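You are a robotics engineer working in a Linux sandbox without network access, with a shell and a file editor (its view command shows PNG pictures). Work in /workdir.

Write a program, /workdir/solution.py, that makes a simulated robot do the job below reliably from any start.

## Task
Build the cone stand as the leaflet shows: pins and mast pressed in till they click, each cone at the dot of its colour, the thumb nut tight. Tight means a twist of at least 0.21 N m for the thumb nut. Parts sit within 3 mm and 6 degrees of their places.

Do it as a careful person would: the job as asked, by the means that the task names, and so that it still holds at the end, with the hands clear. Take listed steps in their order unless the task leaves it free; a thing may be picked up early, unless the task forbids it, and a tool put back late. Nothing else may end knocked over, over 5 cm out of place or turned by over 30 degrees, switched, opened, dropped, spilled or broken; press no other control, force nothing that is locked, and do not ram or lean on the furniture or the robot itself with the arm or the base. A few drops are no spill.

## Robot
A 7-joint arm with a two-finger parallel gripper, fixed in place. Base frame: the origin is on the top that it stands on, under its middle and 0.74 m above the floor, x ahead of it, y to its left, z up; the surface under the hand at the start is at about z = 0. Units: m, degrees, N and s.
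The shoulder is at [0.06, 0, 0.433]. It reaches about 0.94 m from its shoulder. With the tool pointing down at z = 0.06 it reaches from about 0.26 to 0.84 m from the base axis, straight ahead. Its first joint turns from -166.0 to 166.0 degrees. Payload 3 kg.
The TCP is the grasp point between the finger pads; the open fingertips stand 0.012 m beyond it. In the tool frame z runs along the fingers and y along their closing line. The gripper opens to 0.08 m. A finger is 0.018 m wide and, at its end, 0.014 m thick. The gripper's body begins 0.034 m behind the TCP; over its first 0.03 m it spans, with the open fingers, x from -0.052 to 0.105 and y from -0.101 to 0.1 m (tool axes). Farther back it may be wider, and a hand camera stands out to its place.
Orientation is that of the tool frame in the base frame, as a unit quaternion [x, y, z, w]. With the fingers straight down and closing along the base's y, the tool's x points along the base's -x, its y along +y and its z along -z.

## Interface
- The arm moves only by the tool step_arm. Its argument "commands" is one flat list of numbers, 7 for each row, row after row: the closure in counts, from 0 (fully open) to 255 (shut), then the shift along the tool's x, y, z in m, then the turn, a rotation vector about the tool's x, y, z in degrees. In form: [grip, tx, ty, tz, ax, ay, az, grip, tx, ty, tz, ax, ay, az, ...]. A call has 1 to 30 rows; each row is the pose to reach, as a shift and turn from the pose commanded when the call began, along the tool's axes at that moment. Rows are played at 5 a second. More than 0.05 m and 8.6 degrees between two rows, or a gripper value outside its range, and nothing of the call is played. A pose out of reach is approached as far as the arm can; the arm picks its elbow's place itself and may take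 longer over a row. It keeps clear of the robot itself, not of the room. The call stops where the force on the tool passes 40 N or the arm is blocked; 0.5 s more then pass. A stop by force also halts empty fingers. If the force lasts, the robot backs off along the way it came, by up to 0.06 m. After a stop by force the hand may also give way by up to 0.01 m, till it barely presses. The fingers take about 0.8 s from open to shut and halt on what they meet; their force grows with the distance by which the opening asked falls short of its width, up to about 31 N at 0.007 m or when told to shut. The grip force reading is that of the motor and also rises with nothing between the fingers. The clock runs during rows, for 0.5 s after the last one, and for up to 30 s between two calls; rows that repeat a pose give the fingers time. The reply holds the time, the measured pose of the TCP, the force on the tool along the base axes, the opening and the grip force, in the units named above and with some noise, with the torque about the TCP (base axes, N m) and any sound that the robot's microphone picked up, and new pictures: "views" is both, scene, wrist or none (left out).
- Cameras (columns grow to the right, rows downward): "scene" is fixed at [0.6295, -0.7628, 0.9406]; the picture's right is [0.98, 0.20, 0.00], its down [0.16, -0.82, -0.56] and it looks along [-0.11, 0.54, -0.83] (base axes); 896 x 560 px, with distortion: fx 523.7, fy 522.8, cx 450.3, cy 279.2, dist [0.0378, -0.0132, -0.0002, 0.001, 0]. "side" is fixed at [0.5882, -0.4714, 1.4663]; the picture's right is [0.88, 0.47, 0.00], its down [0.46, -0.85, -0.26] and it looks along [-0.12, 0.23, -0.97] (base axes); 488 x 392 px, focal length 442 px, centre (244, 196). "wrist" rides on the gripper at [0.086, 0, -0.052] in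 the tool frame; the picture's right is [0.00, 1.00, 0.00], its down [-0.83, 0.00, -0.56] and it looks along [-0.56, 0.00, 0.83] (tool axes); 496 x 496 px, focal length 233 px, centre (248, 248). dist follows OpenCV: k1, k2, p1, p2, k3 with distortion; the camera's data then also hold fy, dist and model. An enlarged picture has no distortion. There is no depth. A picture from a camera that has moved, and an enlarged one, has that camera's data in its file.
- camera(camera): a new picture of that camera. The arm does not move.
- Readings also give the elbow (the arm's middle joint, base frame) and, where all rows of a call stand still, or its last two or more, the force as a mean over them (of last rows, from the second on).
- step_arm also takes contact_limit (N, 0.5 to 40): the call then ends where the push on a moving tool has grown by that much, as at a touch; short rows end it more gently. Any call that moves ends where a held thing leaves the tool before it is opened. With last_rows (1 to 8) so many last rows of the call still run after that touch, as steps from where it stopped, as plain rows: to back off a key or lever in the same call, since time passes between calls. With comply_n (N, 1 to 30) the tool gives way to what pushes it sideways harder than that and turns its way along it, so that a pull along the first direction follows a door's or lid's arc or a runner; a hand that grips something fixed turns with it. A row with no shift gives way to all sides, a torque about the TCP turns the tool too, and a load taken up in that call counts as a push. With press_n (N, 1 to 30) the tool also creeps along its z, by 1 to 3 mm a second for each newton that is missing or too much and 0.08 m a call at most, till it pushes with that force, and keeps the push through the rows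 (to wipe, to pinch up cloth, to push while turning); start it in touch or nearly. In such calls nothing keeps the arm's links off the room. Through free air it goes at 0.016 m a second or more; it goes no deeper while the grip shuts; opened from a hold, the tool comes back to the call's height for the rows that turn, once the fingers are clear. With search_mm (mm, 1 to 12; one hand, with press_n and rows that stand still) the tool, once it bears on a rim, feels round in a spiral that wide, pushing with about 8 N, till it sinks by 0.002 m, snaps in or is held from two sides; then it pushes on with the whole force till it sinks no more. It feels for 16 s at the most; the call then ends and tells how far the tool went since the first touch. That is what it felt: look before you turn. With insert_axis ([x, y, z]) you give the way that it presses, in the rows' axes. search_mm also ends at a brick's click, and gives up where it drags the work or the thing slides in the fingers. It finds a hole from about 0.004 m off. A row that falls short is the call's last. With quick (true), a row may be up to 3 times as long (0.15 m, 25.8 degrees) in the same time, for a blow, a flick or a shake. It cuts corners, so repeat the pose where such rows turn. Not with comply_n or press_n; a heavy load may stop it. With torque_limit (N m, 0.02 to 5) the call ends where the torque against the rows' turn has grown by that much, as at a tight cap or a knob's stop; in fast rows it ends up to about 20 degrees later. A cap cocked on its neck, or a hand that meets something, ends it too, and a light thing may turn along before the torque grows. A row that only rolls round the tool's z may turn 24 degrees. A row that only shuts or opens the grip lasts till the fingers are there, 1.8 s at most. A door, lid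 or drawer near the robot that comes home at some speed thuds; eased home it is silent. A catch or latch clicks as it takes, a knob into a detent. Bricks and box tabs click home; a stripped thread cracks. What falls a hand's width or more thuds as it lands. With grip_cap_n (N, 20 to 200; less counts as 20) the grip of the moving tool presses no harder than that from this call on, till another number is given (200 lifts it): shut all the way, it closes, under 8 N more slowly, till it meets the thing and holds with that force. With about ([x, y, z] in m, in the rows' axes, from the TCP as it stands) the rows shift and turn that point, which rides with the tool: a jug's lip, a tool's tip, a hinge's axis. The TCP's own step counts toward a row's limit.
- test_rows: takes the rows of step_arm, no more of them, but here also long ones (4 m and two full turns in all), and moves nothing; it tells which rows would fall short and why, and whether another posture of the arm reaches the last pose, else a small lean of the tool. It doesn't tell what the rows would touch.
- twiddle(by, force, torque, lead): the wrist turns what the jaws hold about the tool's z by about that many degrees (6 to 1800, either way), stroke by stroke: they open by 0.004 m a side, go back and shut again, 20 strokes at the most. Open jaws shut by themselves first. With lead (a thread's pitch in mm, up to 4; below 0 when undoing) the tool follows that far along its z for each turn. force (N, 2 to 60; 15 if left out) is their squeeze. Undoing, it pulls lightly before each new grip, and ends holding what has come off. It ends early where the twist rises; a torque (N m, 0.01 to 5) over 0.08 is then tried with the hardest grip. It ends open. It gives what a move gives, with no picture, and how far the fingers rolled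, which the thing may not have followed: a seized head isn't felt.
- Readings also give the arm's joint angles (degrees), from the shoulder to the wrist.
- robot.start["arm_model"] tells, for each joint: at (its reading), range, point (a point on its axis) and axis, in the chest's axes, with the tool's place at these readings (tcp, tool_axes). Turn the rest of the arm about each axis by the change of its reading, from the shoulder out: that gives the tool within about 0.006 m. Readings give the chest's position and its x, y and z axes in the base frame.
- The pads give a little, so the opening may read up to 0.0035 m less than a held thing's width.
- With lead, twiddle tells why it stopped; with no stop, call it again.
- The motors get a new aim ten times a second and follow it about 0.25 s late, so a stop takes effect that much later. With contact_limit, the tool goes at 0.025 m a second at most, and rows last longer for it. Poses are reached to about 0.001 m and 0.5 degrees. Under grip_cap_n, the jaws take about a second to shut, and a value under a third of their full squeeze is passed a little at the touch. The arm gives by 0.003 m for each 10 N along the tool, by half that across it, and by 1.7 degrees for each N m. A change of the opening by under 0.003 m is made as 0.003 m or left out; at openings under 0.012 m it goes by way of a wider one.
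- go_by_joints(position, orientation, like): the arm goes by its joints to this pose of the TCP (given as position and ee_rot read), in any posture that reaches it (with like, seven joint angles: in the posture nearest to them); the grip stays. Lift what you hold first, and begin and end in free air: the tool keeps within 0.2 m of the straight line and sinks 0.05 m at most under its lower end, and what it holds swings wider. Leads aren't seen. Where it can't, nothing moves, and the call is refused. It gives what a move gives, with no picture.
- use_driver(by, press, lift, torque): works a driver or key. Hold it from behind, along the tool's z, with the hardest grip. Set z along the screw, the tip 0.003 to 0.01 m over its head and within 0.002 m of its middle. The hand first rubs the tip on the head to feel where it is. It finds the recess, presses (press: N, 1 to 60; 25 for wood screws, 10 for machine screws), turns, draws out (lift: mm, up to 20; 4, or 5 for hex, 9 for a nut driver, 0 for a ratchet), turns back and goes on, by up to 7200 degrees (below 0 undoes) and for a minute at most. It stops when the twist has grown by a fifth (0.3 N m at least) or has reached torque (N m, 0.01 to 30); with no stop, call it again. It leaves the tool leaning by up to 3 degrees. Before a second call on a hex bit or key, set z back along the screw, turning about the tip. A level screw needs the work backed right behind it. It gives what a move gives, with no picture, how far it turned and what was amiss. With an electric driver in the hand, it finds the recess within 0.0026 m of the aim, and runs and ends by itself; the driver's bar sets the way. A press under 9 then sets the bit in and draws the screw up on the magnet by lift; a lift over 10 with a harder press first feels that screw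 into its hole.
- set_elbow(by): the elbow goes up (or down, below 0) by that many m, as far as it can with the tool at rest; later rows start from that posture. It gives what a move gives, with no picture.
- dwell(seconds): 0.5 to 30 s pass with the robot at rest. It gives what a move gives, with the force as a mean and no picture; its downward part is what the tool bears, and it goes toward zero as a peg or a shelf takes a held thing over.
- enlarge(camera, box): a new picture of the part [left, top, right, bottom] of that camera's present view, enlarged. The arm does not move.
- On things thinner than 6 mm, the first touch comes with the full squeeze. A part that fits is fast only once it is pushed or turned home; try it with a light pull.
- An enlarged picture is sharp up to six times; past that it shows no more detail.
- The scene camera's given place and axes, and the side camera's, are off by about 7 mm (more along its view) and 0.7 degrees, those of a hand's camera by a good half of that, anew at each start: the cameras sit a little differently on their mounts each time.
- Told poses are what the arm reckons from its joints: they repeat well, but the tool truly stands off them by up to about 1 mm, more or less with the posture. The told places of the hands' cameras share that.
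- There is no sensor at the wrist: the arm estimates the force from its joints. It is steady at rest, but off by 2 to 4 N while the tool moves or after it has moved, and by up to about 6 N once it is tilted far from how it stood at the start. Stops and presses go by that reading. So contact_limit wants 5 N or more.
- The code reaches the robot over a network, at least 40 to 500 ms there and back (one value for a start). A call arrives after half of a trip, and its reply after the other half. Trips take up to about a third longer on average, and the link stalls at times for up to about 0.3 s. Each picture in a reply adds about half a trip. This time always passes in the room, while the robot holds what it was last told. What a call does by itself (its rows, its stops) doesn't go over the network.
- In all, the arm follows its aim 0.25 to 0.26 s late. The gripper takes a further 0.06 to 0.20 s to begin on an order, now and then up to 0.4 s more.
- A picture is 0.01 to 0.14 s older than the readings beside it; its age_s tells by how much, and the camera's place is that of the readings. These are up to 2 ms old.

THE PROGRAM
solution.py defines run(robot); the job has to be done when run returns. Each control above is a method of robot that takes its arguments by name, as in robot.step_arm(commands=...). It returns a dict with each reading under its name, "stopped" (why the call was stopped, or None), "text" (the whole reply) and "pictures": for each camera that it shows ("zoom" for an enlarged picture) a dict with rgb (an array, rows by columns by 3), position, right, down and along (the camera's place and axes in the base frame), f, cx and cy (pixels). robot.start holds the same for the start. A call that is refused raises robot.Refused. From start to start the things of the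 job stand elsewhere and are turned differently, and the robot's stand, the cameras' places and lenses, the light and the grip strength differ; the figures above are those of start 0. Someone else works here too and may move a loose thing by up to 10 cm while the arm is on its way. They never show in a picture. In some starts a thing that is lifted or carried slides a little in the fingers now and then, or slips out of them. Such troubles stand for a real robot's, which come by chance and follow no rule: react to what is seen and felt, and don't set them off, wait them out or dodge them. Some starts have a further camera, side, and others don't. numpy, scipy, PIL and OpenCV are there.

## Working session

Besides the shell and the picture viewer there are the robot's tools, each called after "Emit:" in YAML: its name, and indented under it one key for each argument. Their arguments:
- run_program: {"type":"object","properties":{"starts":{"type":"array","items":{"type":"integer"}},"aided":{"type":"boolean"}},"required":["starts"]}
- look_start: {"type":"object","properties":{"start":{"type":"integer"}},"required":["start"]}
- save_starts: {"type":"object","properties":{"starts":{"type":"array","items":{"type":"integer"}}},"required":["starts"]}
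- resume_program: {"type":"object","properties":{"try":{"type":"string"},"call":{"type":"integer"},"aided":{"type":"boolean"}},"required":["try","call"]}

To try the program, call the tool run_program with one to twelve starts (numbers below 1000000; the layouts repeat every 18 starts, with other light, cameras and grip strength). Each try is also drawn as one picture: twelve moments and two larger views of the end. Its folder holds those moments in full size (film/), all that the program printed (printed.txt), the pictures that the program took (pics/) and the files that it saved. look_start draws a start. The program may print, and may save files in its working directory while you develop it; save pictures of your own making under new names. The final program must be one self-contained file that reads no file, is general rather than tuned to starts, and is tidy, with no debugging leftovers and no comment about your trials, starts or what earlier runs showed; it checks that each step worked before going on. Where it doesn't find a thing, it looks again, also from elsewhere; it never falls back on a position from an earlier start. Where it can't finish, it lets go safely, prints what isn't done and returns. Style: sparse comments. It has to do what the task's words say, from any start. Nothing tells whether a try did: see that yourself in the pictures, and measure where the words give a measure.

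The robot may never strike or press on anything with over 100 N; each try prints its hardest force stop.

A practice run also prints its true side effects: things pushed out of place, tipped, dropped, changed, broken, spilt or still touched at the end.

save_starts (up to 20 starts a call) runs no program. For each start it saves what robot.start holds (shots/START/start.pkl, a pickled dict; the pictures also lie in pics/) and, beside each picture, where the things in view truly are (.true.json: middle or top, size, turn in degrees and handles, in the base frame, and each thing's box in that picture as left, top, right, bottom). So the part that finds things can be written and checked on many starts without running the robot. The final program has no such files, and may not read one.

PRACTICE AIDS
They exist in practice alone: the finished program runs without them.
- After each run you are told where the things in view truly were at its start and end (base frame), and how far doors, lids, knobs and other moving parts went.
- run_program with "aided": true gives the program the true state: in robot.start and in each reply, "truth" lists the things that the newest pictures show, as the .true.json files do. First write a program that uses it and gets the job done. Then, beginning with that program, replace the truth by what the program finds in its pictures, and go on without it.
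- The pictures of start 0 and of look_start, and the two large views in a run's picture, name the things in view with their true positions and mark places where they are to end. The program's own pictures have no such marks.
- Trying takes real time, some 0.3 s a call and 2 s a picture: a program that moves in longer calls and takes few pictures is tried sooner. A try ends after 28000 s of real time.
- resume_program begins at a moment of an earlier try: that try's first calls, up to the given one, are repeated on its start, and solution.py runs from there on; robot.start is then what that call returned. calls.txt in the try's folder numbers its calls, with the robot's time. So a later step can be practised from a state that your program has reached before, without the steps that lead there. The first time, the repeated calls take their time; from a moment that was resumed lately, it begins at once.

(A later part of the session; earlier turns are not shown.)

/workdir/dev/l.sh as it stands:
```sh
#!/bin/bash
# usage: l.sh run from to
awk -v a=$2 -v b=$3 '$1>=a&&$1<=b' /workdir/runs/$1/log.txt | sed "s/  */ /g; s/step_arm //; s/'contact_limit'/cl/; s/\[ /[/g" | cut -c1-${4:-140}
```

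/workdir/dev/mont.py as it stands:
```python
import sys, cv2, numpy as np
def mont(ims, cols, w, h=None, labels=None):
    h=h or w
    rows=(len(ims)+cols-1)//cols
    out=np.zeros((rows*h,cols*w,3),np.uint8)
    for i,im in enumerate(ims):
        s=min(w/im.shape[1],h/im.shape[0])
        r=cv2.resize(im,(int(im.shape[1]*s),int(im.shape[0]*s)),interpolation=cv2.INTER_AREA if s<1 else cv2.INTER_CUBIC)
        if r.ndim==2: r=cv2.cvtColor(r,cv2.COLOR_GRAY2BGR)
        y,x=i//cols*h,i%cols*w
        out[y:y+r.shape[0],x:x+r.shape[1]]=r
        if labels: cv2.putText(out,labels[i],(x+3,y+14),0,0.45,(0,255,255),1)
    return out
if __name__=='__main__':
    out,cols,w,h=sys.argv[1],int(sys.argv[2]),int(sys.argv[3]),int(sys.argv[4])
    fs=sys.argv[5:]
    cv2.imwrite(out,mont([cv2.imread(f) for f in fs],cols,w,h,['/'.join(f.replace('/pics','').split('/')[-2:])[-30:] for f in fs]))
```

```bash
cd /workdir; ls runs/018_start407 | head; dev/l.sh 018_start407 720 1190 150 | grep -E "PRINT|SEEK|FOUND|SWEEP|LAY_|TAKE|INJECT|fit|TOUCH" | head -90
```

```text
calls.txt
film
film.png
fits
log.txt
pics
printed.txt
solution.py
texts.txt
 721 fit 142 hand washer 0.75 n78 [0. -0.1 -0.3 0. -0.1 -0. ]
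 723 INJECT drop washer [433.4 296.7 320.1]
 725 PRINT washer: test drop
 727 SEEK washer [436.75 306.08 306.84]
 754 FOUND washer [434.46 294.92 4.67] tilt 12
 757 SWEEP washer [434.46 294.92 4.67]
 762 {cl: 10} [464.9 301.1 17.9] F [0. -1.7 -0.2] op 0.0 stopped in row 16: TOUCH 
 764 PRINT washer: there was no room to grip it
 766 fit 143 home0 washer 0.45 n82 [-19.1 37. -209.2 0.7 12.4 1.6]
 770 fit 144 refit base 0.59 n572 [-0. -0.8 0. 0. 0. -0.1]
 771 fit 145 home0 washer 0.23 n74 [-19.1 37.9 -209.2 0.7 12.4 1.7]
 774 fit 146 refit base 0.67 n678 [2. -0.1 0. 0. 0. 0. ]
 774 fit 147 refit base 0.67 n678 [2. -0.2 0. 0. 0. 0. ]
 775 fit 148 home0 washer 0.00 n0 [-21.1 38. -209.2 0.7 12.4 1.6]
 775 SEEK washer [433.6 294.95 0.76]
 802 FOUND washer [434.21 295.19 4.21] tilt 9
 805 TAKE washer [433.67 294.87 0.26] lean -24 slant 30 cost 10.4
 811 fit 149 refit washer 0.33 n98 [0.1 -1.1 0. 0. -0. -0. ]
 811 PRINT washer: it is no longer where it was
 813 fit 150 home0 washer 0.31 n72 [-21. 38. -209.7 -4.4 7.9 1.3]
 818 fit 151 refit base 0.60 n561 [-2.1 -0.3 0. 0. 0. -0. ]
 818 fit 152 refit base 0.60 n561 [-2.1 -0.3 0. 0. 0. -0. ]
 819 fit 153 home0 washer 0.23 n66 [-18.9 38.3 -209.7 -4.4 7.9 1.3]
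 822 fit 154 refit base 0.67 n674 [2.4 0.9 0. 0. 0. 0.2]
 822 fit 155 refit base 0.67 n677 [2.3 0.7 0. 0. 0. 0.1]
 823 fit 156 home0 washer 0.00 n0 [-21.2 37.6 -209.7 -4.4 7.9 1.3]
 823 SEEK washer [433.67 294.87 0.26]
 850 FOUND washer [434.01 294.71 4.65] tilt 9
 853 TAKE washer [434.43 295.17 0.7 ] lean -32 slant 25 cost 9.2
 857 fit 157 refit washer 0.33 n103 [0.5 1.1 0. 0. -0. 0. ]
 857 PRINT washer: it is no longer where it was
 859 fit 158 home0 washer 0.41 n41 [-20.4 37.9 -209.3 6.5 -6.1 1.6]
 863 fit 159 refit base 0.58 n560 [-2.4 -0.5 0. 0. 0. -0.1]
 863 fit 160 refit base 0.58 n560 [-2.4 -0.5 0. 0. 0. -0.1]
 864 fit 161 home0 washer 0.26 n65 [-18. 38.4 -209.3 6.5 -6.1 1.7]
 867 fit 162 refit base 0.67 n677 [2.5 0.7 0. 0. 0. 0.3]
 867 fit 163 refit base 0.67 n677 [2.3 0.5 0. 0. 0. 0. ]
 868 fit 164 home0 washer 0.00 n0 [-20.3 37.8 -209.3 6.5 -6.1 1.7]
 868 SEEK washer [434.43 295.17 0.7 ]
 895 FOUND washer [433.8 295.88 5.41] tilt 10
 898 TAKE washer [433.28 295.37 1.47] lean -16 slant 24 cost 7.8
 903 fit 165 refit washer 0.36 n98 [0.2 -0.5 -0. 0. 0. -0. ]
 905 fit 166 refit washer 0.34 n100 [-0. -1.2 -0. 0. 0. -0. ]
 905 PRINT washer: it is no longer where it was
 908 fit 167 home0 washer 0.34 n98 [-21.5 38. -208.5 -7.3 7.5 1.6]
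 913 fit 168 refit base 0.59 n560 [-2.3 -0.3 0. 0. 0. -0. ]
 913 fit 169 refit base 0.59 n560 [-2.3 -0.3 0. 0. 0. -0. ]
 914 fit 170 home0 washer 0.20 n69 [-19.2 38.3 -208.5 -7.3 7.5 1.7]
 917 fit 171 refit base 0.68 n677 [1.8 -0.1 0. 0. 0. 0.1]
 918 fit 172 home0 washer 0.00 n0 [-21. 38.4 -208.5 -7.3 7.5 1.6]
 918 SEEK washer [433.28 295.37 1.47]
 945 FOUND washer [434.41 295.16 4.5 ] tilt 9
 948 SWEEP washer [434.41 295.16 4.5 ]
 954 {cl: 12} [399.3 306.3 18.8] F [3.4 -2.6 2.8] op 0.0 stopped in row 3: TOUCH 
 956 PRINT washer: there was no room to grip it
 958 fit 173 home0 washer 0.53 n87 [-20.5 38.3 -209.5 1.4 8.9 1.5]
 962 fit 174 refit base 0.60 n556 [-1.8 -0.2 0. 0. 0. -0.1]
 963 fit 175 home0 washer 0.23 n65 [-18.7 38.4 -209.5 1.4 8.9 1.5]
 966 fit 176 refit base 0.66 n674 [2.4 0.7 0. 0. 0. 0.3]
 966 fit 177 refit base 0.67 n678 [2.1 0.4 0. 0. 0. -0. ]
 967 fit 178 home0 washer 0.00 n0 [-20.9 38. -209.5 1.4 8.9 1.6]
 967 SEEK washer [433.79 295.24 0.55]
 994 FOUND washer [434.13 294.79 4.47] tilt 9
 998 fit 179 refit thumb nut 0.81 n116 [1. 0.1 0. 0. 0. 0. ]
 998 SWEEP washer [434.13 294.79 4.47]
1006 PRINT washer: there was no room to grip it
1008 fit 180 home0 washer 0.03 n87 [-20.7 38.2 -209.5 9.3 1.5 1.8]
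1012 fit 181 refit base 0.59 n567 [-2.2 -0.4 0. 0. 0. 0. ]
1012 fit 182 refit base 0.59 n567 [-2.2 -0.4 0. 0. 0. 0. ]
1013 fit 183 home0 washer 0.03 n68 [-18.4 38.6 -209.5 9.3 1.5 1.8]
1016 fit 184 refit base 0.66 n677 [2.2 0.1 0. 0. 0. 0.1]
1016 fit 185 refit base 0.66 n678 [2.2 0.2 0. 0. 0. 0.1]
1017 fit 186 home0 washer 0.00 n0 [-20.5 38.4 -209.5 9.3 1.6 1.7]
1017 SEEK washer [434.01 295.44 0.53]
1044 FOUND washer [479.67 294.64 15.41] tilt 79
1047 SWEEP washer [479.67 294.64 15.41]
1056 PRINT washer: there was no room to grip it
1058 fit 187 home0 washer 0.11 n101 [28.5 35.6 -195.3 -72.1 -39.8 49.7]
1062 fit 188 refit base 0.58 n564 [-2. -0.4 0. 0. 0. -0.1]
1062 fit 189 refit base 0.58 n564 [-2. -0.4 0. 0. 0. -0.1]
1063 fit 190 home0 washer 0.04 n89 [30.4 36. -195.3 -72.2 -39.7 49.8]
1066 fit 191 refit base 0.68 n678 [2.2 0.8 0. 0. 0. 0.4]
1066 fit 192 refit base 0.69 n677 [2.2 0.7 0. 0. 0. 0.3]
1067 fit 193 home0 washer 0.00 n0 [28.4 35.3 -195.3 -72.1 -39.9 49.5]
1067 SEEK washer [483.03 292.61 14.66]
1094 FOUND washer [423.18 312.51 5.22] tilt 22
1097 TAKE washer [423.84 311.17 1.51] lean 8 slant 14 cost 2.6
1100 fit 194 refit washer 0.24 n92 [-0.1 1.4 -0. -0. 0. -0. ]
1100 PRINT washer: it is no longer where it was
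1101 SEEK washer [423.84 311.17 1.51]
```

```bash
cd /workdir && dev/l.sh 018_start367 535 700 150 | grep -E "PRINT|SEEK|FOUND|SWEEP|LAY_|TAKE|INJECT|fit|TOUCH" | head -30; echo; dev/l.sh 018_start429 705 900 150 | grep -E "PRINT|SEEK|FOUND|SWEEP|LAY_|TAKE|INJECT|fit|TOUCH" | head -60
```

```text
 537 fit 82 refit base 0.82 n166 [0.2 0.1 0. 0. 0. -0. ]
 538 fit 83 hand yellow cone 0.81 n219 [-0.1 0. -0.3 -0. -0. 0. ]
 543 fit 84 home1 yellow cone 0.88 n206 [0.4 -0.1 0.4 0.1 0.1 -0. ]
 546 TAKE green cone [707.44 -436.96 0. ] lean 0 slant 0 cost 1.4
 549 fit 85 refit green cone 0.87 n232 [-0.6 -0.3 0. 0. 0. -0. ]
 551 fit 86 refit green cone 0.83 n234 [-0.1 -0.3 0. 0. 0. -0. ]
 555 fit 87 hand green cone 0.82 n214 [-0.1 0.3 -0.1 -0. -0. 0. ]
 558 INJECT drop green cone [587.2 -155.1 234.6]
 560 PRINT green cone: test drop
 562 SEEK green cone [589.05 -164.81 150.37]
 697 PRINT green cone: there is no place to look from
 698 SEEK green cone [589.05 -164.81 150.37]

 706 fit 115 refit blue cone 0.66 n235 [-0.1 0.2 0. 0. 0. 0. ]
 710 fit 116 hand blue cone 0.85 n210 [0.8 -0.1 -0.9 -0.2 -0. -0.2]
 711 INJECT drop blue cone [659.1 289.9 199.2]
 713 PRINT blue cone: test drop
 715 SEEK blue cone [650.37 293.95 116.13]
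 742 FOUND blue cone [676.44 421.69 24.48] tilt 93
 745 TAKE blue cone [733.12 406.64 27.55] lean 93 slant 22 cost 3.1
 748 fit 117 refit blue cone 0.80 n248 [-0.4 -0.6 0. 0. 0. -0.1]
 750 fit 118 refit blue cone 0.77 n245 [0.2 0.1 -0. -0. 0. 0.1]
 751 {cl: 12} [675.3 420.4 27. ] F [-2.4 -1.9 0.6] op 55.9 stopped in row 11: TOUCH 
 751 PRINT blue cone: the hand did not get to it: stopped in row 11: the force on the tool changed by as much as was asked; the commanded pose now lie
 756 TAKE blue cone [732.9 406.14 27.55] lean 93 slant 22 cost 3.1
 759 fit 119 refit blue cone 0.81 n248 [-0.3 -0.1 -0. -0. 0. 0.1]
 761 fit 120 refit blue cone 0.73 n246 [0.1 0. -0. -0. 0. -0.1]
 762 {cl: 12} [675.3 420. 27.1] F [-1.7 -1.3 1.9] op 55.9 stopped in row 11: TOUCH 
 762 PRINT blue cone: the hand did not get to it: stopped in row 11: the force on the tool changed by as much as was asked; the commanded pose now lie
 764 SEEK blue cone [732.69 406.09 27.55]
 791 FOUND blue cone [676.52 422. 24.48] tilt 93
 794 TAKE blue cone [733.15 406.81 27.55] lean 93 slant 22 cost 3.1
 797 fit 121 refit blue cone 0.83 n248 [-0.3 -0.6 -0. 0. 0. 0.3]
 799 fit 122 refit blue cone 0.76 n246 [-0.1 -0.1 0. -0. 0. -0. ]
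 800 {cl: 12} [675.3 420.2 27.1] F [-1.7 -2.2 1.9] op 56.2 stopped in row 10: TOUCH 
 800 PRINT blue cone: the hand did not get to it: stopped in row 10: the force on the tool changed by as much as was asked; the commanded pose now lie
 805 TAKE blue cone [732.72 406.1 27.55] lean 93 slant 22 cost 3.1
 808 fit 123 refit blue cone 0.82 n246 [-0.1 0.2 0. -0. 0. -0.1]
 810 fit 124 refit blue cone 0.77 n246 [0.2 -0.2 0. -0. -0. 0. ]
 811 {cl: 12} [675.4 419.9 27.1] F [-2. -1.8 1.1] op 55.9 stopped in row 10: TOUCH 
 811 PRINT blue cone: the hand did not get to it: stopped in row 10: the force on the tool changed by as much as was asked; the commanded pose now lie
 816 TAKE blue cone [732.83 406.12 27.55] lean 93 slant 22 cost 3.1
 819 fit 125 refit blue cone 0.78 n246 [-0.1 -0.3 0. 0. -0. -0.1]
 821 fit 126 refit blue cone 0.76 n246 [-0. 0.3 0. -0. -0. 0.1]
 822 {cl: 12} [675.3 420.6 26.9] F [-2.3 -0.4 -0.2] op 55.9 stopped in row 11: TOUCH 
 822 PRINT blue cone: the hand did not get to it: stopped in row 11: the force on the tool changed by as much as was asked; the commanded pose now lie
 827 TAKE blue cone [732.7 406.12 27.55] lean 93 slant 22 cost 3.1
 830 fit 127 refit blue cone 0.82 n246 [0.1 0. -0. 0. -0. -0.1]
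 832 fit 128 refit blue cone 0.76 n248 [0.2 -0. 0. 0. -0. -0. ]
 833 {cl: 12} [675.2 419.7 27.1] F [-2.7 -1.5 0.5] op 55.9 stopped in row 11: TOUCH 
 833 PRINT blue cone: the hand did not get to it: stopped in row 11: the force on the tool changed by as much as was asked; the commanded pose now lie
 835 SEEK blue cone [732.95 406.12 27.55]
 862 FOUND blue cone [676.3 421.71 24.48] tilt 93
 865 TAKE blue cone [732.97 406.63 27.55] lean 93 slant 22 cost 3.1
 868 fit 129 refit blue cone 0.83 n247 [-0.4 -0.7 0. -0. 0. -0.1]
 870 fit 130 refit blue cone 0.75 n247 [0.1 0.2 0. 0. -0. 0.1]
 874 fit 131 hand blue cone 0.87 n184 [-0.7 0.5 1.1 -0. 0.3 0. ]
 879 fit 132 refit base 0.83 n6 [-0.2 -0.3 0. 0. 0. -0.2]
 880 fit 133 hand blue cone 0.86 n183 [0.3 -0.6 0.4 0. -0. -0. ]
 883 fit 134 refit base 0.76 n7 [-0.6 1. 0. 0. 0. 0.6]
 884 fit 135 hand blue cone 0.86 n183 [0. -0.1 -0.2 0. 0.1 0.1]
 889 fit 136 home1 blue cone 0.83 n137 [0.6 -0.2 0.3 0.3 0.3 -0. ]
 894 TAKE mast [256.02 415.49 5. ] lean 0 slant 0 cost 1.3
 897 fit 137 refit mast 0.80 n149 [0.2 -0.6 0. 0. 0. 0.8]
 899 fit 138 refit mast 0.77 n149 [0.4 -0.2 0. 0. 0. -0.3]
```

```bash
cd /workdir && python dev/mont.py v/a.png 4 400 400 $(for i in 143 149 157 165 166 194 144 146; do echo runs/018_start407/fits/$i.jpg; done); dev/l.sh 018_start407 1100 1190 150 | grep -E "PRINT|SEEK|FOUND|SWEEP|LAY_|TAKE|INJECT|fit|TOUCH" | head -30
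```

```text
1100 fit 194 refit washer 0.24 n92 [-0.1 1.4 -0. -0. 0. -0. ]
1100 PRINT washer: it is no longer where it was
1101 SEEK washer [423.84 311.17 1.51]
1130 FOUND washer [423.16 312.34 4.04] tilt 10
1133 TAKE washer [423.6 312.9 0.1] lean -16 slant 12 cost 3.3
1136 fit 195 refit washer 0.43 n98 [0.5 1. -0. 0. -0. 0. ]
1138 fit 196 refit washer 0.40 n100 [0.8 0.9 -0. 0. -0. 0. ]
1139 {cl: 12} [422. 310.9 18.6] F [0.1 -1.8 1.8] op 37.1 stopped in row 10: TOUCH 
1139 PRINT washer: the hand did not get to it: stopped in row 10: the force on the tool changed by as much as was asked; the commanded pose now lies o
1144 TAKE washer [423.6 312.9 0.1] lean -16 slant 12 cost 3.3
1147 fit 197 refit washer 0.42 n98 [0.5 0.9 -0. 0. -0. 0. ]
1149 fit 198 refit washer 0.40 n100 [0.7 0.7 -0. 0. -0. 0. ]
1150 {cl: 12} [422. 310.3 18.7] F [-1.4 -1.4 0.2] op 37.1 stopped in row 10: TOUCH 
1150 PRINT washer: the hand did not get to it: stopped in row 10: the force on the tool changed by as much as was asked; the commanded pose now lies o
1152 SEEK washer [423.6 312.9 0.1]
1182 FOUND washer [423. 312.33 4.18] tilt 15
1185 TAKE washer [423.41 313.29 0.31] lean -24 slant 13 cost 3.3
1188 fit 199 refit washer 0.33 n100 [0.9 1.4 -0. -0. 0. 0. ]
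1188 PRINT washer: it is no longer where it was
1189 PRINT Not finished: the washer could not be fitted. Still to be fitted: washer, thumb nut.
```

View /workdir/v/a.png

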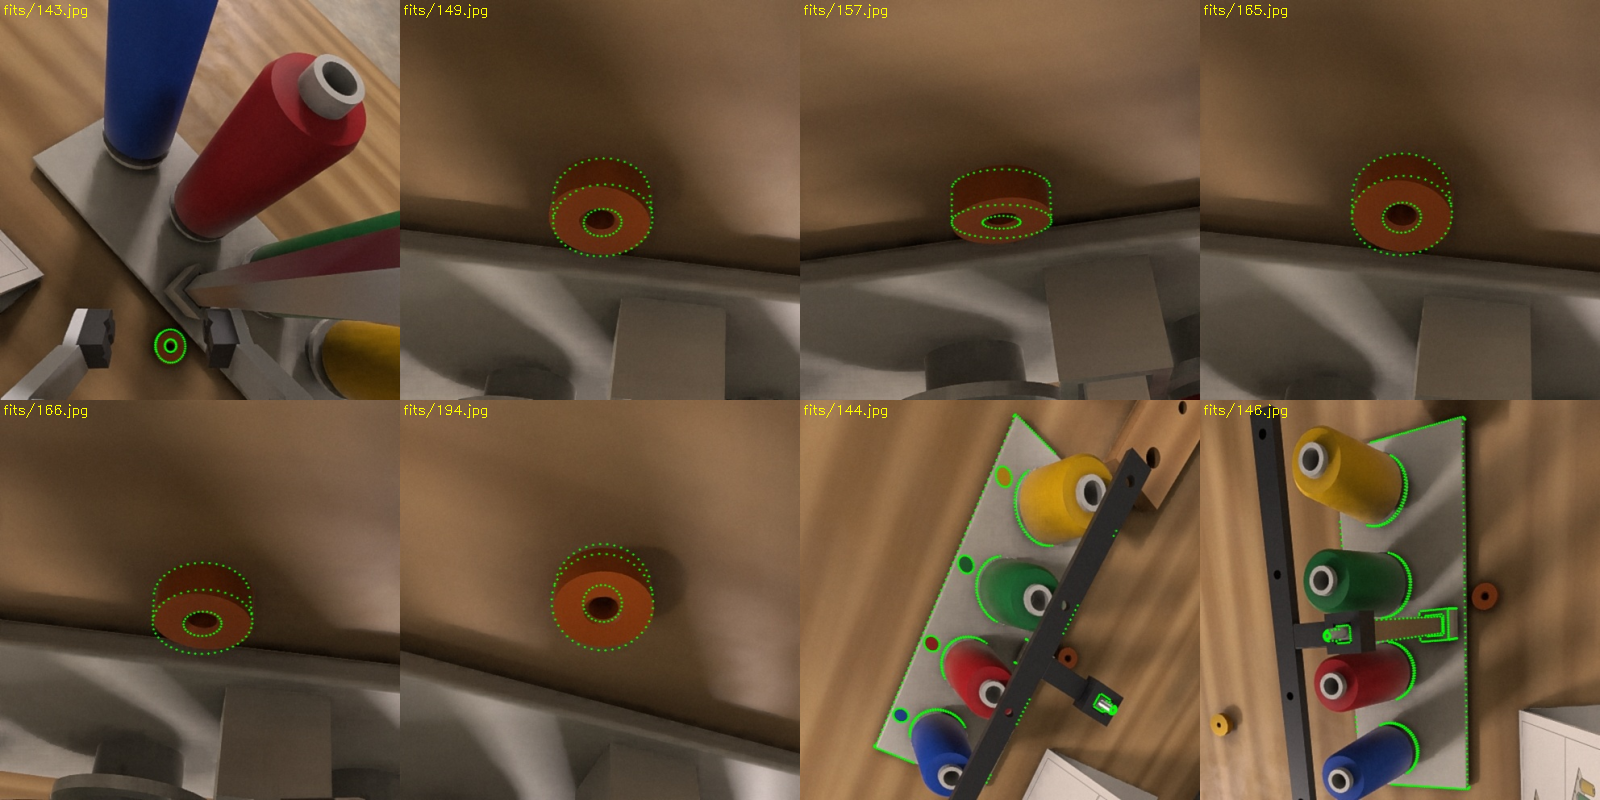

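```bash
cd /workdir && dev/l.sh 018_start429 455 512 130 | grep -E "PRINT|SEEK|FOUND|SWEEP|LAY_|TAKE|INJECT|fit|TOUCH|SLID|CARRY" | head -50; echo; dev/l.sh 018_start407 150 215 130 | grep -E "SEEK|FOUND|SWEEP|LAY_|TAKE|INJECT|fit|TOUCH|SLID" | head -20
```

```text
 461 FOUND base [467.25 323.68 8.51] tilt 0
 465 fit 62 refit base 0.21 n3 [-6.6 -7.8 0. 0. 0. -3.4]
 465 fit 63 refit base 0.00 n5 [-1. -1. 0. 0. 0. -0.4]
 465 SEEK base [467.29 322.74 0. ]
 494 FOUND base [467.16 323.65 8.51] tilt 0
 494 PRINT seat: it does not stay still
 495 LAY_DOWN lean 100
 500 SEEK seat [581.07 134.5 16.91]

 157 FOUND pin [80.14 340.35 4. ] tilt 90
 160 TAKE pin [30.88 331.81 4. ] lean 110 slant 23 cost 4.1
 163 fit 12 refit pin 0.78 n80 [-1.2 1.2 0. 0. 0. -0.3]
 165 fit 13 refit pin 0.48 n79 [-0.9 -0.3 0. -0. 0. -1.8]
 166 {cl: 12} [115.9 350.6 19.2] F [1.1 0.5 4.2] op 16.0 stopped in row 10: TOUCH 
 171 TAKE pin [128.31 349.56 4. ] lean -38 slant 53 cost 14.3
 174 fit 14 refit pin 0.88 n52 [0.7 -0.5 0. 0. -0. -0.5]
 176 fit 15 refit pin 0.81 n60 [-0.1 -0.1 -0. -0. -0. 0. ]
 177 {cl: 12} [37.4 337.3 32.9] F [1. -1.2 0.5] op 16.0 stopped in row 8: TOUCH 
 179 SEEK pin [128.87 348.95 4. ]
 209 FOUND pin [80.06 341.72 4.77] tilt 89
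 212 TAKE pin [30.77 333.44 3.53] lean 79 slant 16 cost 5.8
 215 fit 16 refit pin 0.82 n79 [-0.9 -1.8 0. 0. -0. 1.1]
```

```bash
cd /workdir && dev/l.sh 018_start429 345 465 130 | grep -E "PRINT|SEEK|FOUND|SWEEP|LAY_|TAKE|INJECT|fit|TOUCH|SLID|CARRY" | head -50; python dev/mont.py v/a.png 4 400 400 runs/018_start429/fits/{062,132,134}.jpg runs/018_start407/fits/{012,013,014,015}.jpg
```

```text
 347 fit 52 home1 thumb nut 0.89 n116 [0.2 0.5 0.3 -0.1 0. -0. ]
 347 PRINT seat: there was no room to grip it
 351 TAKE seat [638.29 164.2 24.77] lean 100 slant 27 cost 2.7
 354 fit 53 refit seat 0.82 n190 [0.3 -1.6 0. 0. -0. 0.3]
 356 fit 54 refit seat 0.81 n185 [0.1 -0.2 0. -0. 0. -0.4]
 360 fit 55 hand seat 0.88 n91 [-1.1 -0. 0.9 0. 0.8 -0.1]
 366 fit 56 refit base 0.11 n3 [-6.6 -7.8 0. 0. 0. -3.4]
 366 fit 57 refit base 0.00 n4 [-1. -1. 0. 0. 0. -0.4]
 366 SEEK base [467.24 322.19 0. ]
 395 FOUND base [467.21 323.66 8.51] tilt 0
 399 fit 58 refit base 0.14 n2 [-9.8 -7.4 0. 0. 0. -4. ]
 399 fit 59 refit base 0.00 n5 [-1. -1. 0. 0. 0. -0.4]
 399 SEEK base [467.24 322.72 0. ]
 428 FOUND base [467.23 323.67 8.51] tilt 0
 432 fit 60 refit base 0.07 n2 [-8.3 -7.9 0. 0. 0. -3.5]
 432 fit 61 refit base 0.00 n3 [-1. -1. 0. 0. 0. -0.4]
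 432 SEEK base [467.27 322.72 0. ]
 461 FOUND base [467.25 323.68 8.51] tilt 0
 465 fit 62 refit base 0.21 n3 [-6.6 -7.8 0. 0. 0. -3.4]
 465 fit 63 refit base 0.00 n5 [-1. -1. 0. 0. 0. -0.4]
 465 SEEK base [467.29 322.74 0. ]
```

View /workdir/v/a.png

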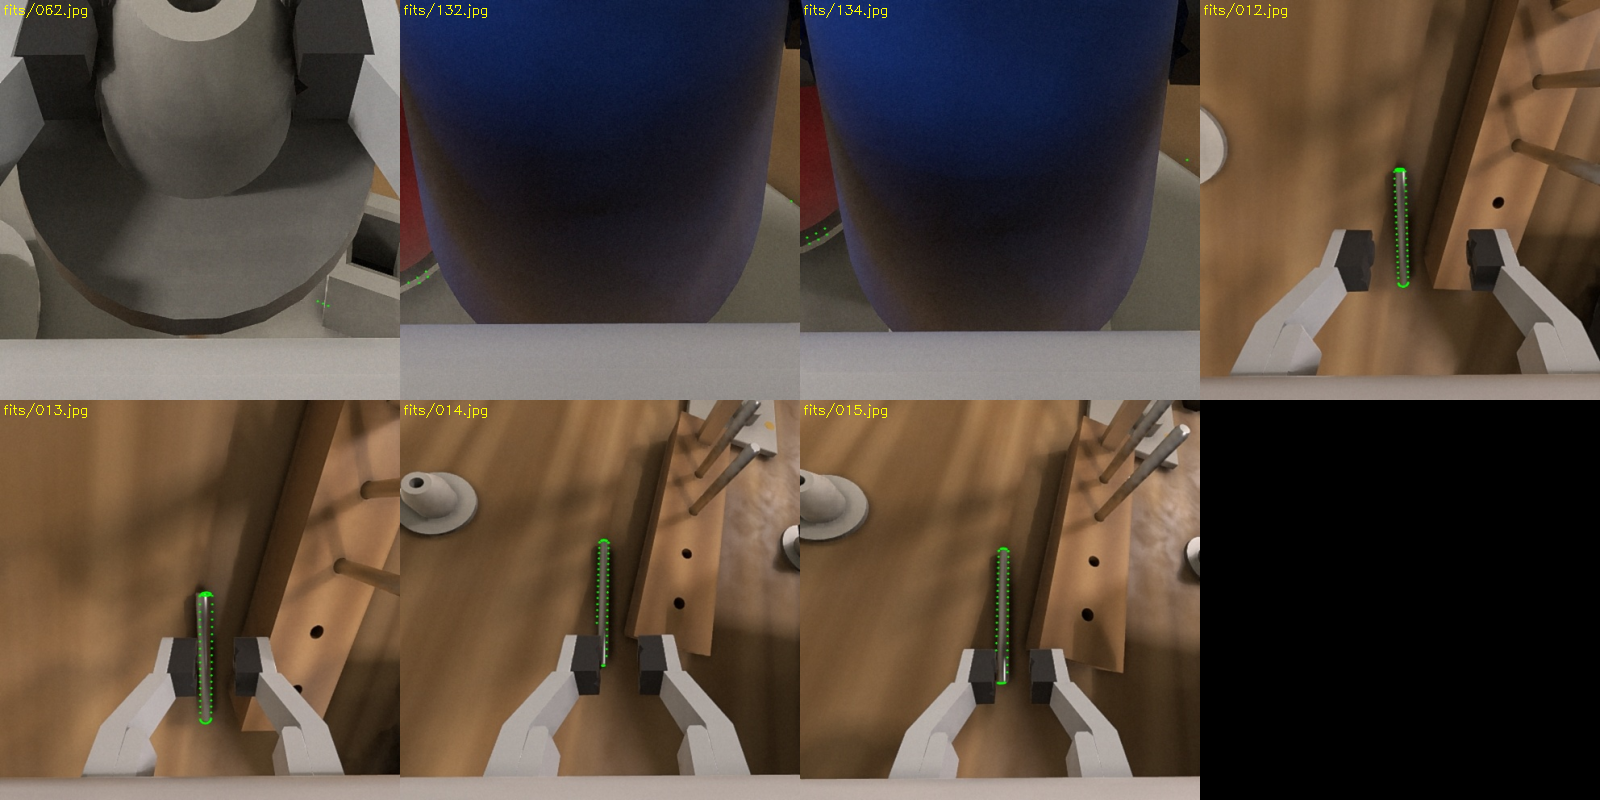

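```bash
cd /workdir && grep -hE "TAKE|LAY_DOWN|FOUND" runs/018_start{326,347,367,386,407,429}/log.txt | grep -vE "lean -?[0-9] |lean -?[0-3][0-9] slant|base|washer" | sed 's/  */ /g' | cut -c1-90 | head -70
```

```text
 119 FOUND pin [210.5 537.16 84.34] tilt 0
 265 TAKE seat [207.22 69.06 0. ] lean 42 slant 42 cost 1.5
 302 FOUND seat [242.51 98.49 12.57] tilt 0
 305 TAKE seat [242.51 98.49 0. ] lean 42 slant 42 cost 1.4
 404 FOUND seat [ 6.06 663.65 12.57] tilt 0
 732 FOUND thumb nut [659.07 0.56 8.38] tilt 178
 770 FOUND thumb nut [706.71 -26.65 1.75] tilt 1
 249 FOUND seat [311.17 -94.82 12.57] tilt 0
 335 TAKE seat [ 203.67 -145.88 0. ] lean 42 slant 42 cost 1.2
 404 FOUND yellow cone [ 495.97 -519.73 24.46] tilt 93
 435 FOUND thumb nut [ 611.03 -378.8 5.5 ] tilt 0
 435 TAKE yellow cone [ 531.47 -473.07 27.53] lean -41 slant 53 cost 1.9
 444 LAY_DOWN lean -41
 477 FOUND yellow cone [ 449.53 -437.91 22.73] tilt 92
 480 TAKE yellow cone [ 449.39 -379.25 25.21] lean -40 slant 53 cost 1.9
 534 TAKE red cone [ 726.62 -562.63 0. ] lean -42 slant 42 cost 1.5
 638 FOUND mast [627.5 40.86 7.05] tilt 90
 668 TAKE mast [544.89 -42.43 7.05] lean 80 slant 10 cost 6.2
 747 FOUND thread guide [ 306.94 -332.63 5.76] tilt 0
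 187 FOUND pin [401.76 185.41 27.84] tilt 62
 190 TAKE pin [445.98 187.88 4.65] lean 62 slant 19 cost 2.1
 264 TAKE seat [292.39 -50.79 0. ] lean 52 slant 52 cost 2.1
 366 FOUND seat [694.12 156.45 17.2 ] tilt 127
 369 TAKE seat [688.98 147.82 24.77] lean -147 slant 20 cost 2.1
 378 LAY_DOWN lean -148
 411 FOUND seat [510.72 168.27 17.19] tilt 127
 414 TAKE seat [518.87 162.42 24.75] lean 100 slant 27 cost 3.8
 425 LAY_DOWN lean 99
 459 FOUND seat [506.58 171.97 12.57] tilt 0
 489 TAKE seat [ 320.95 -160.13 0. ] lean 42 slant 42 cost 1.4
 231 FOUND pin [186.45 385.04 4. ] tilt 90
 234 TAKE pin [136.47 386.35 4. ] lean 80 slant 10 cost 9.7
 311 FOUND seat [ 44.56 525.69 17.19] tilt 127
 314 TAKE seat [ 39.87 534.57 24.75] lean -82 slant 45 cost 4.3
 323 LAY_DOWN lean -82
 357 FOUND seat [ 8.9 408.27 12.57] tilt 0
 444 TAKE seat [431.64 46.43 0. ] lean 42 slant 42 cost 1.3
 568 FOUND red cone [733.57 197.7 58.71] tilt 0
 157 FOUND pin [ 80.14 340.35 4. ] tilt 90
 160 TAKE pin [ 30.88 331.81 4. ] lean 110 slant 23 cost 4.1
 209 FOUND pin [ 80.06 341.72 4.77] tilt 89
 212 TAKE pin [ 30.77 333.44 3.53] lean 79 slant 16 cost 5.8
 317 TAKE seat [173.04 133.35 0. ] lean 52 slant 52 cost 3.1
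 350 FOUND seat [244.61 182.9 12.57] tilt 0
 353 TAKE seat [244.61 182.9 0. ] lean 52 slant 52 cost 4.7
 483 FOUND seat [328.2 347.21 12.57] tilt 0
 184 FOUND pin [260.33 483.19 50. ] tilt 0
 278 TAKE seat [213.44 98.3 0. ] lean 52 slant 52 cost 1.3
 320 FOUND seat [639.74 154.27 17.2 ] tilt 127
 351 TAKE seat [638.29 164.2 24.77] lean 100 slant 27 cost 2.7
 495 LAY_DOWN lean 100
 527 FOUND seat [571.3 144.61 12.57] tilt 0
 584 TAKE seat [432.69 471.02 0. ] lean 42 slant 42 cost 1.5
 674 TAKE red cone [895.4 260.78 0. ] lean -42 slant 42 cost 2.1
 742 FOUND blue cone [676.44 421.69 24.48] tilt 93
 745 TAKE blue cone [733.12 406.64 27.55] lean 93 slant 22 cost 3.1
 756 TAKE blue cone [732.9 406.14 27.55] lean 93 slant 22 cost 3.1
 791 FOUND blue cone [676.52 422. 24.48] tilt 93
 794 TAKE blue cone [733.15 406.81 27.55] lean 93 slant 22 cost 3.1
 805 TAKE blue cone [732.72 406.1 27.55] lean 93 slant 22 cost 3.1
 816 TAKE blue cone [732.83 406.12 27.55] lean 93 slant 22 cost 3.1
 827 TAKE blue cone [732.7 406.12 27.55] lean 93 slant 22 cost 3.1
 862 FOUND blue cone [676.3 421.71 24.48] tilt 93
 865 TAKE blue cone [732.97 406.63 27.55] lean 93 slant 22 cost 3.1
```

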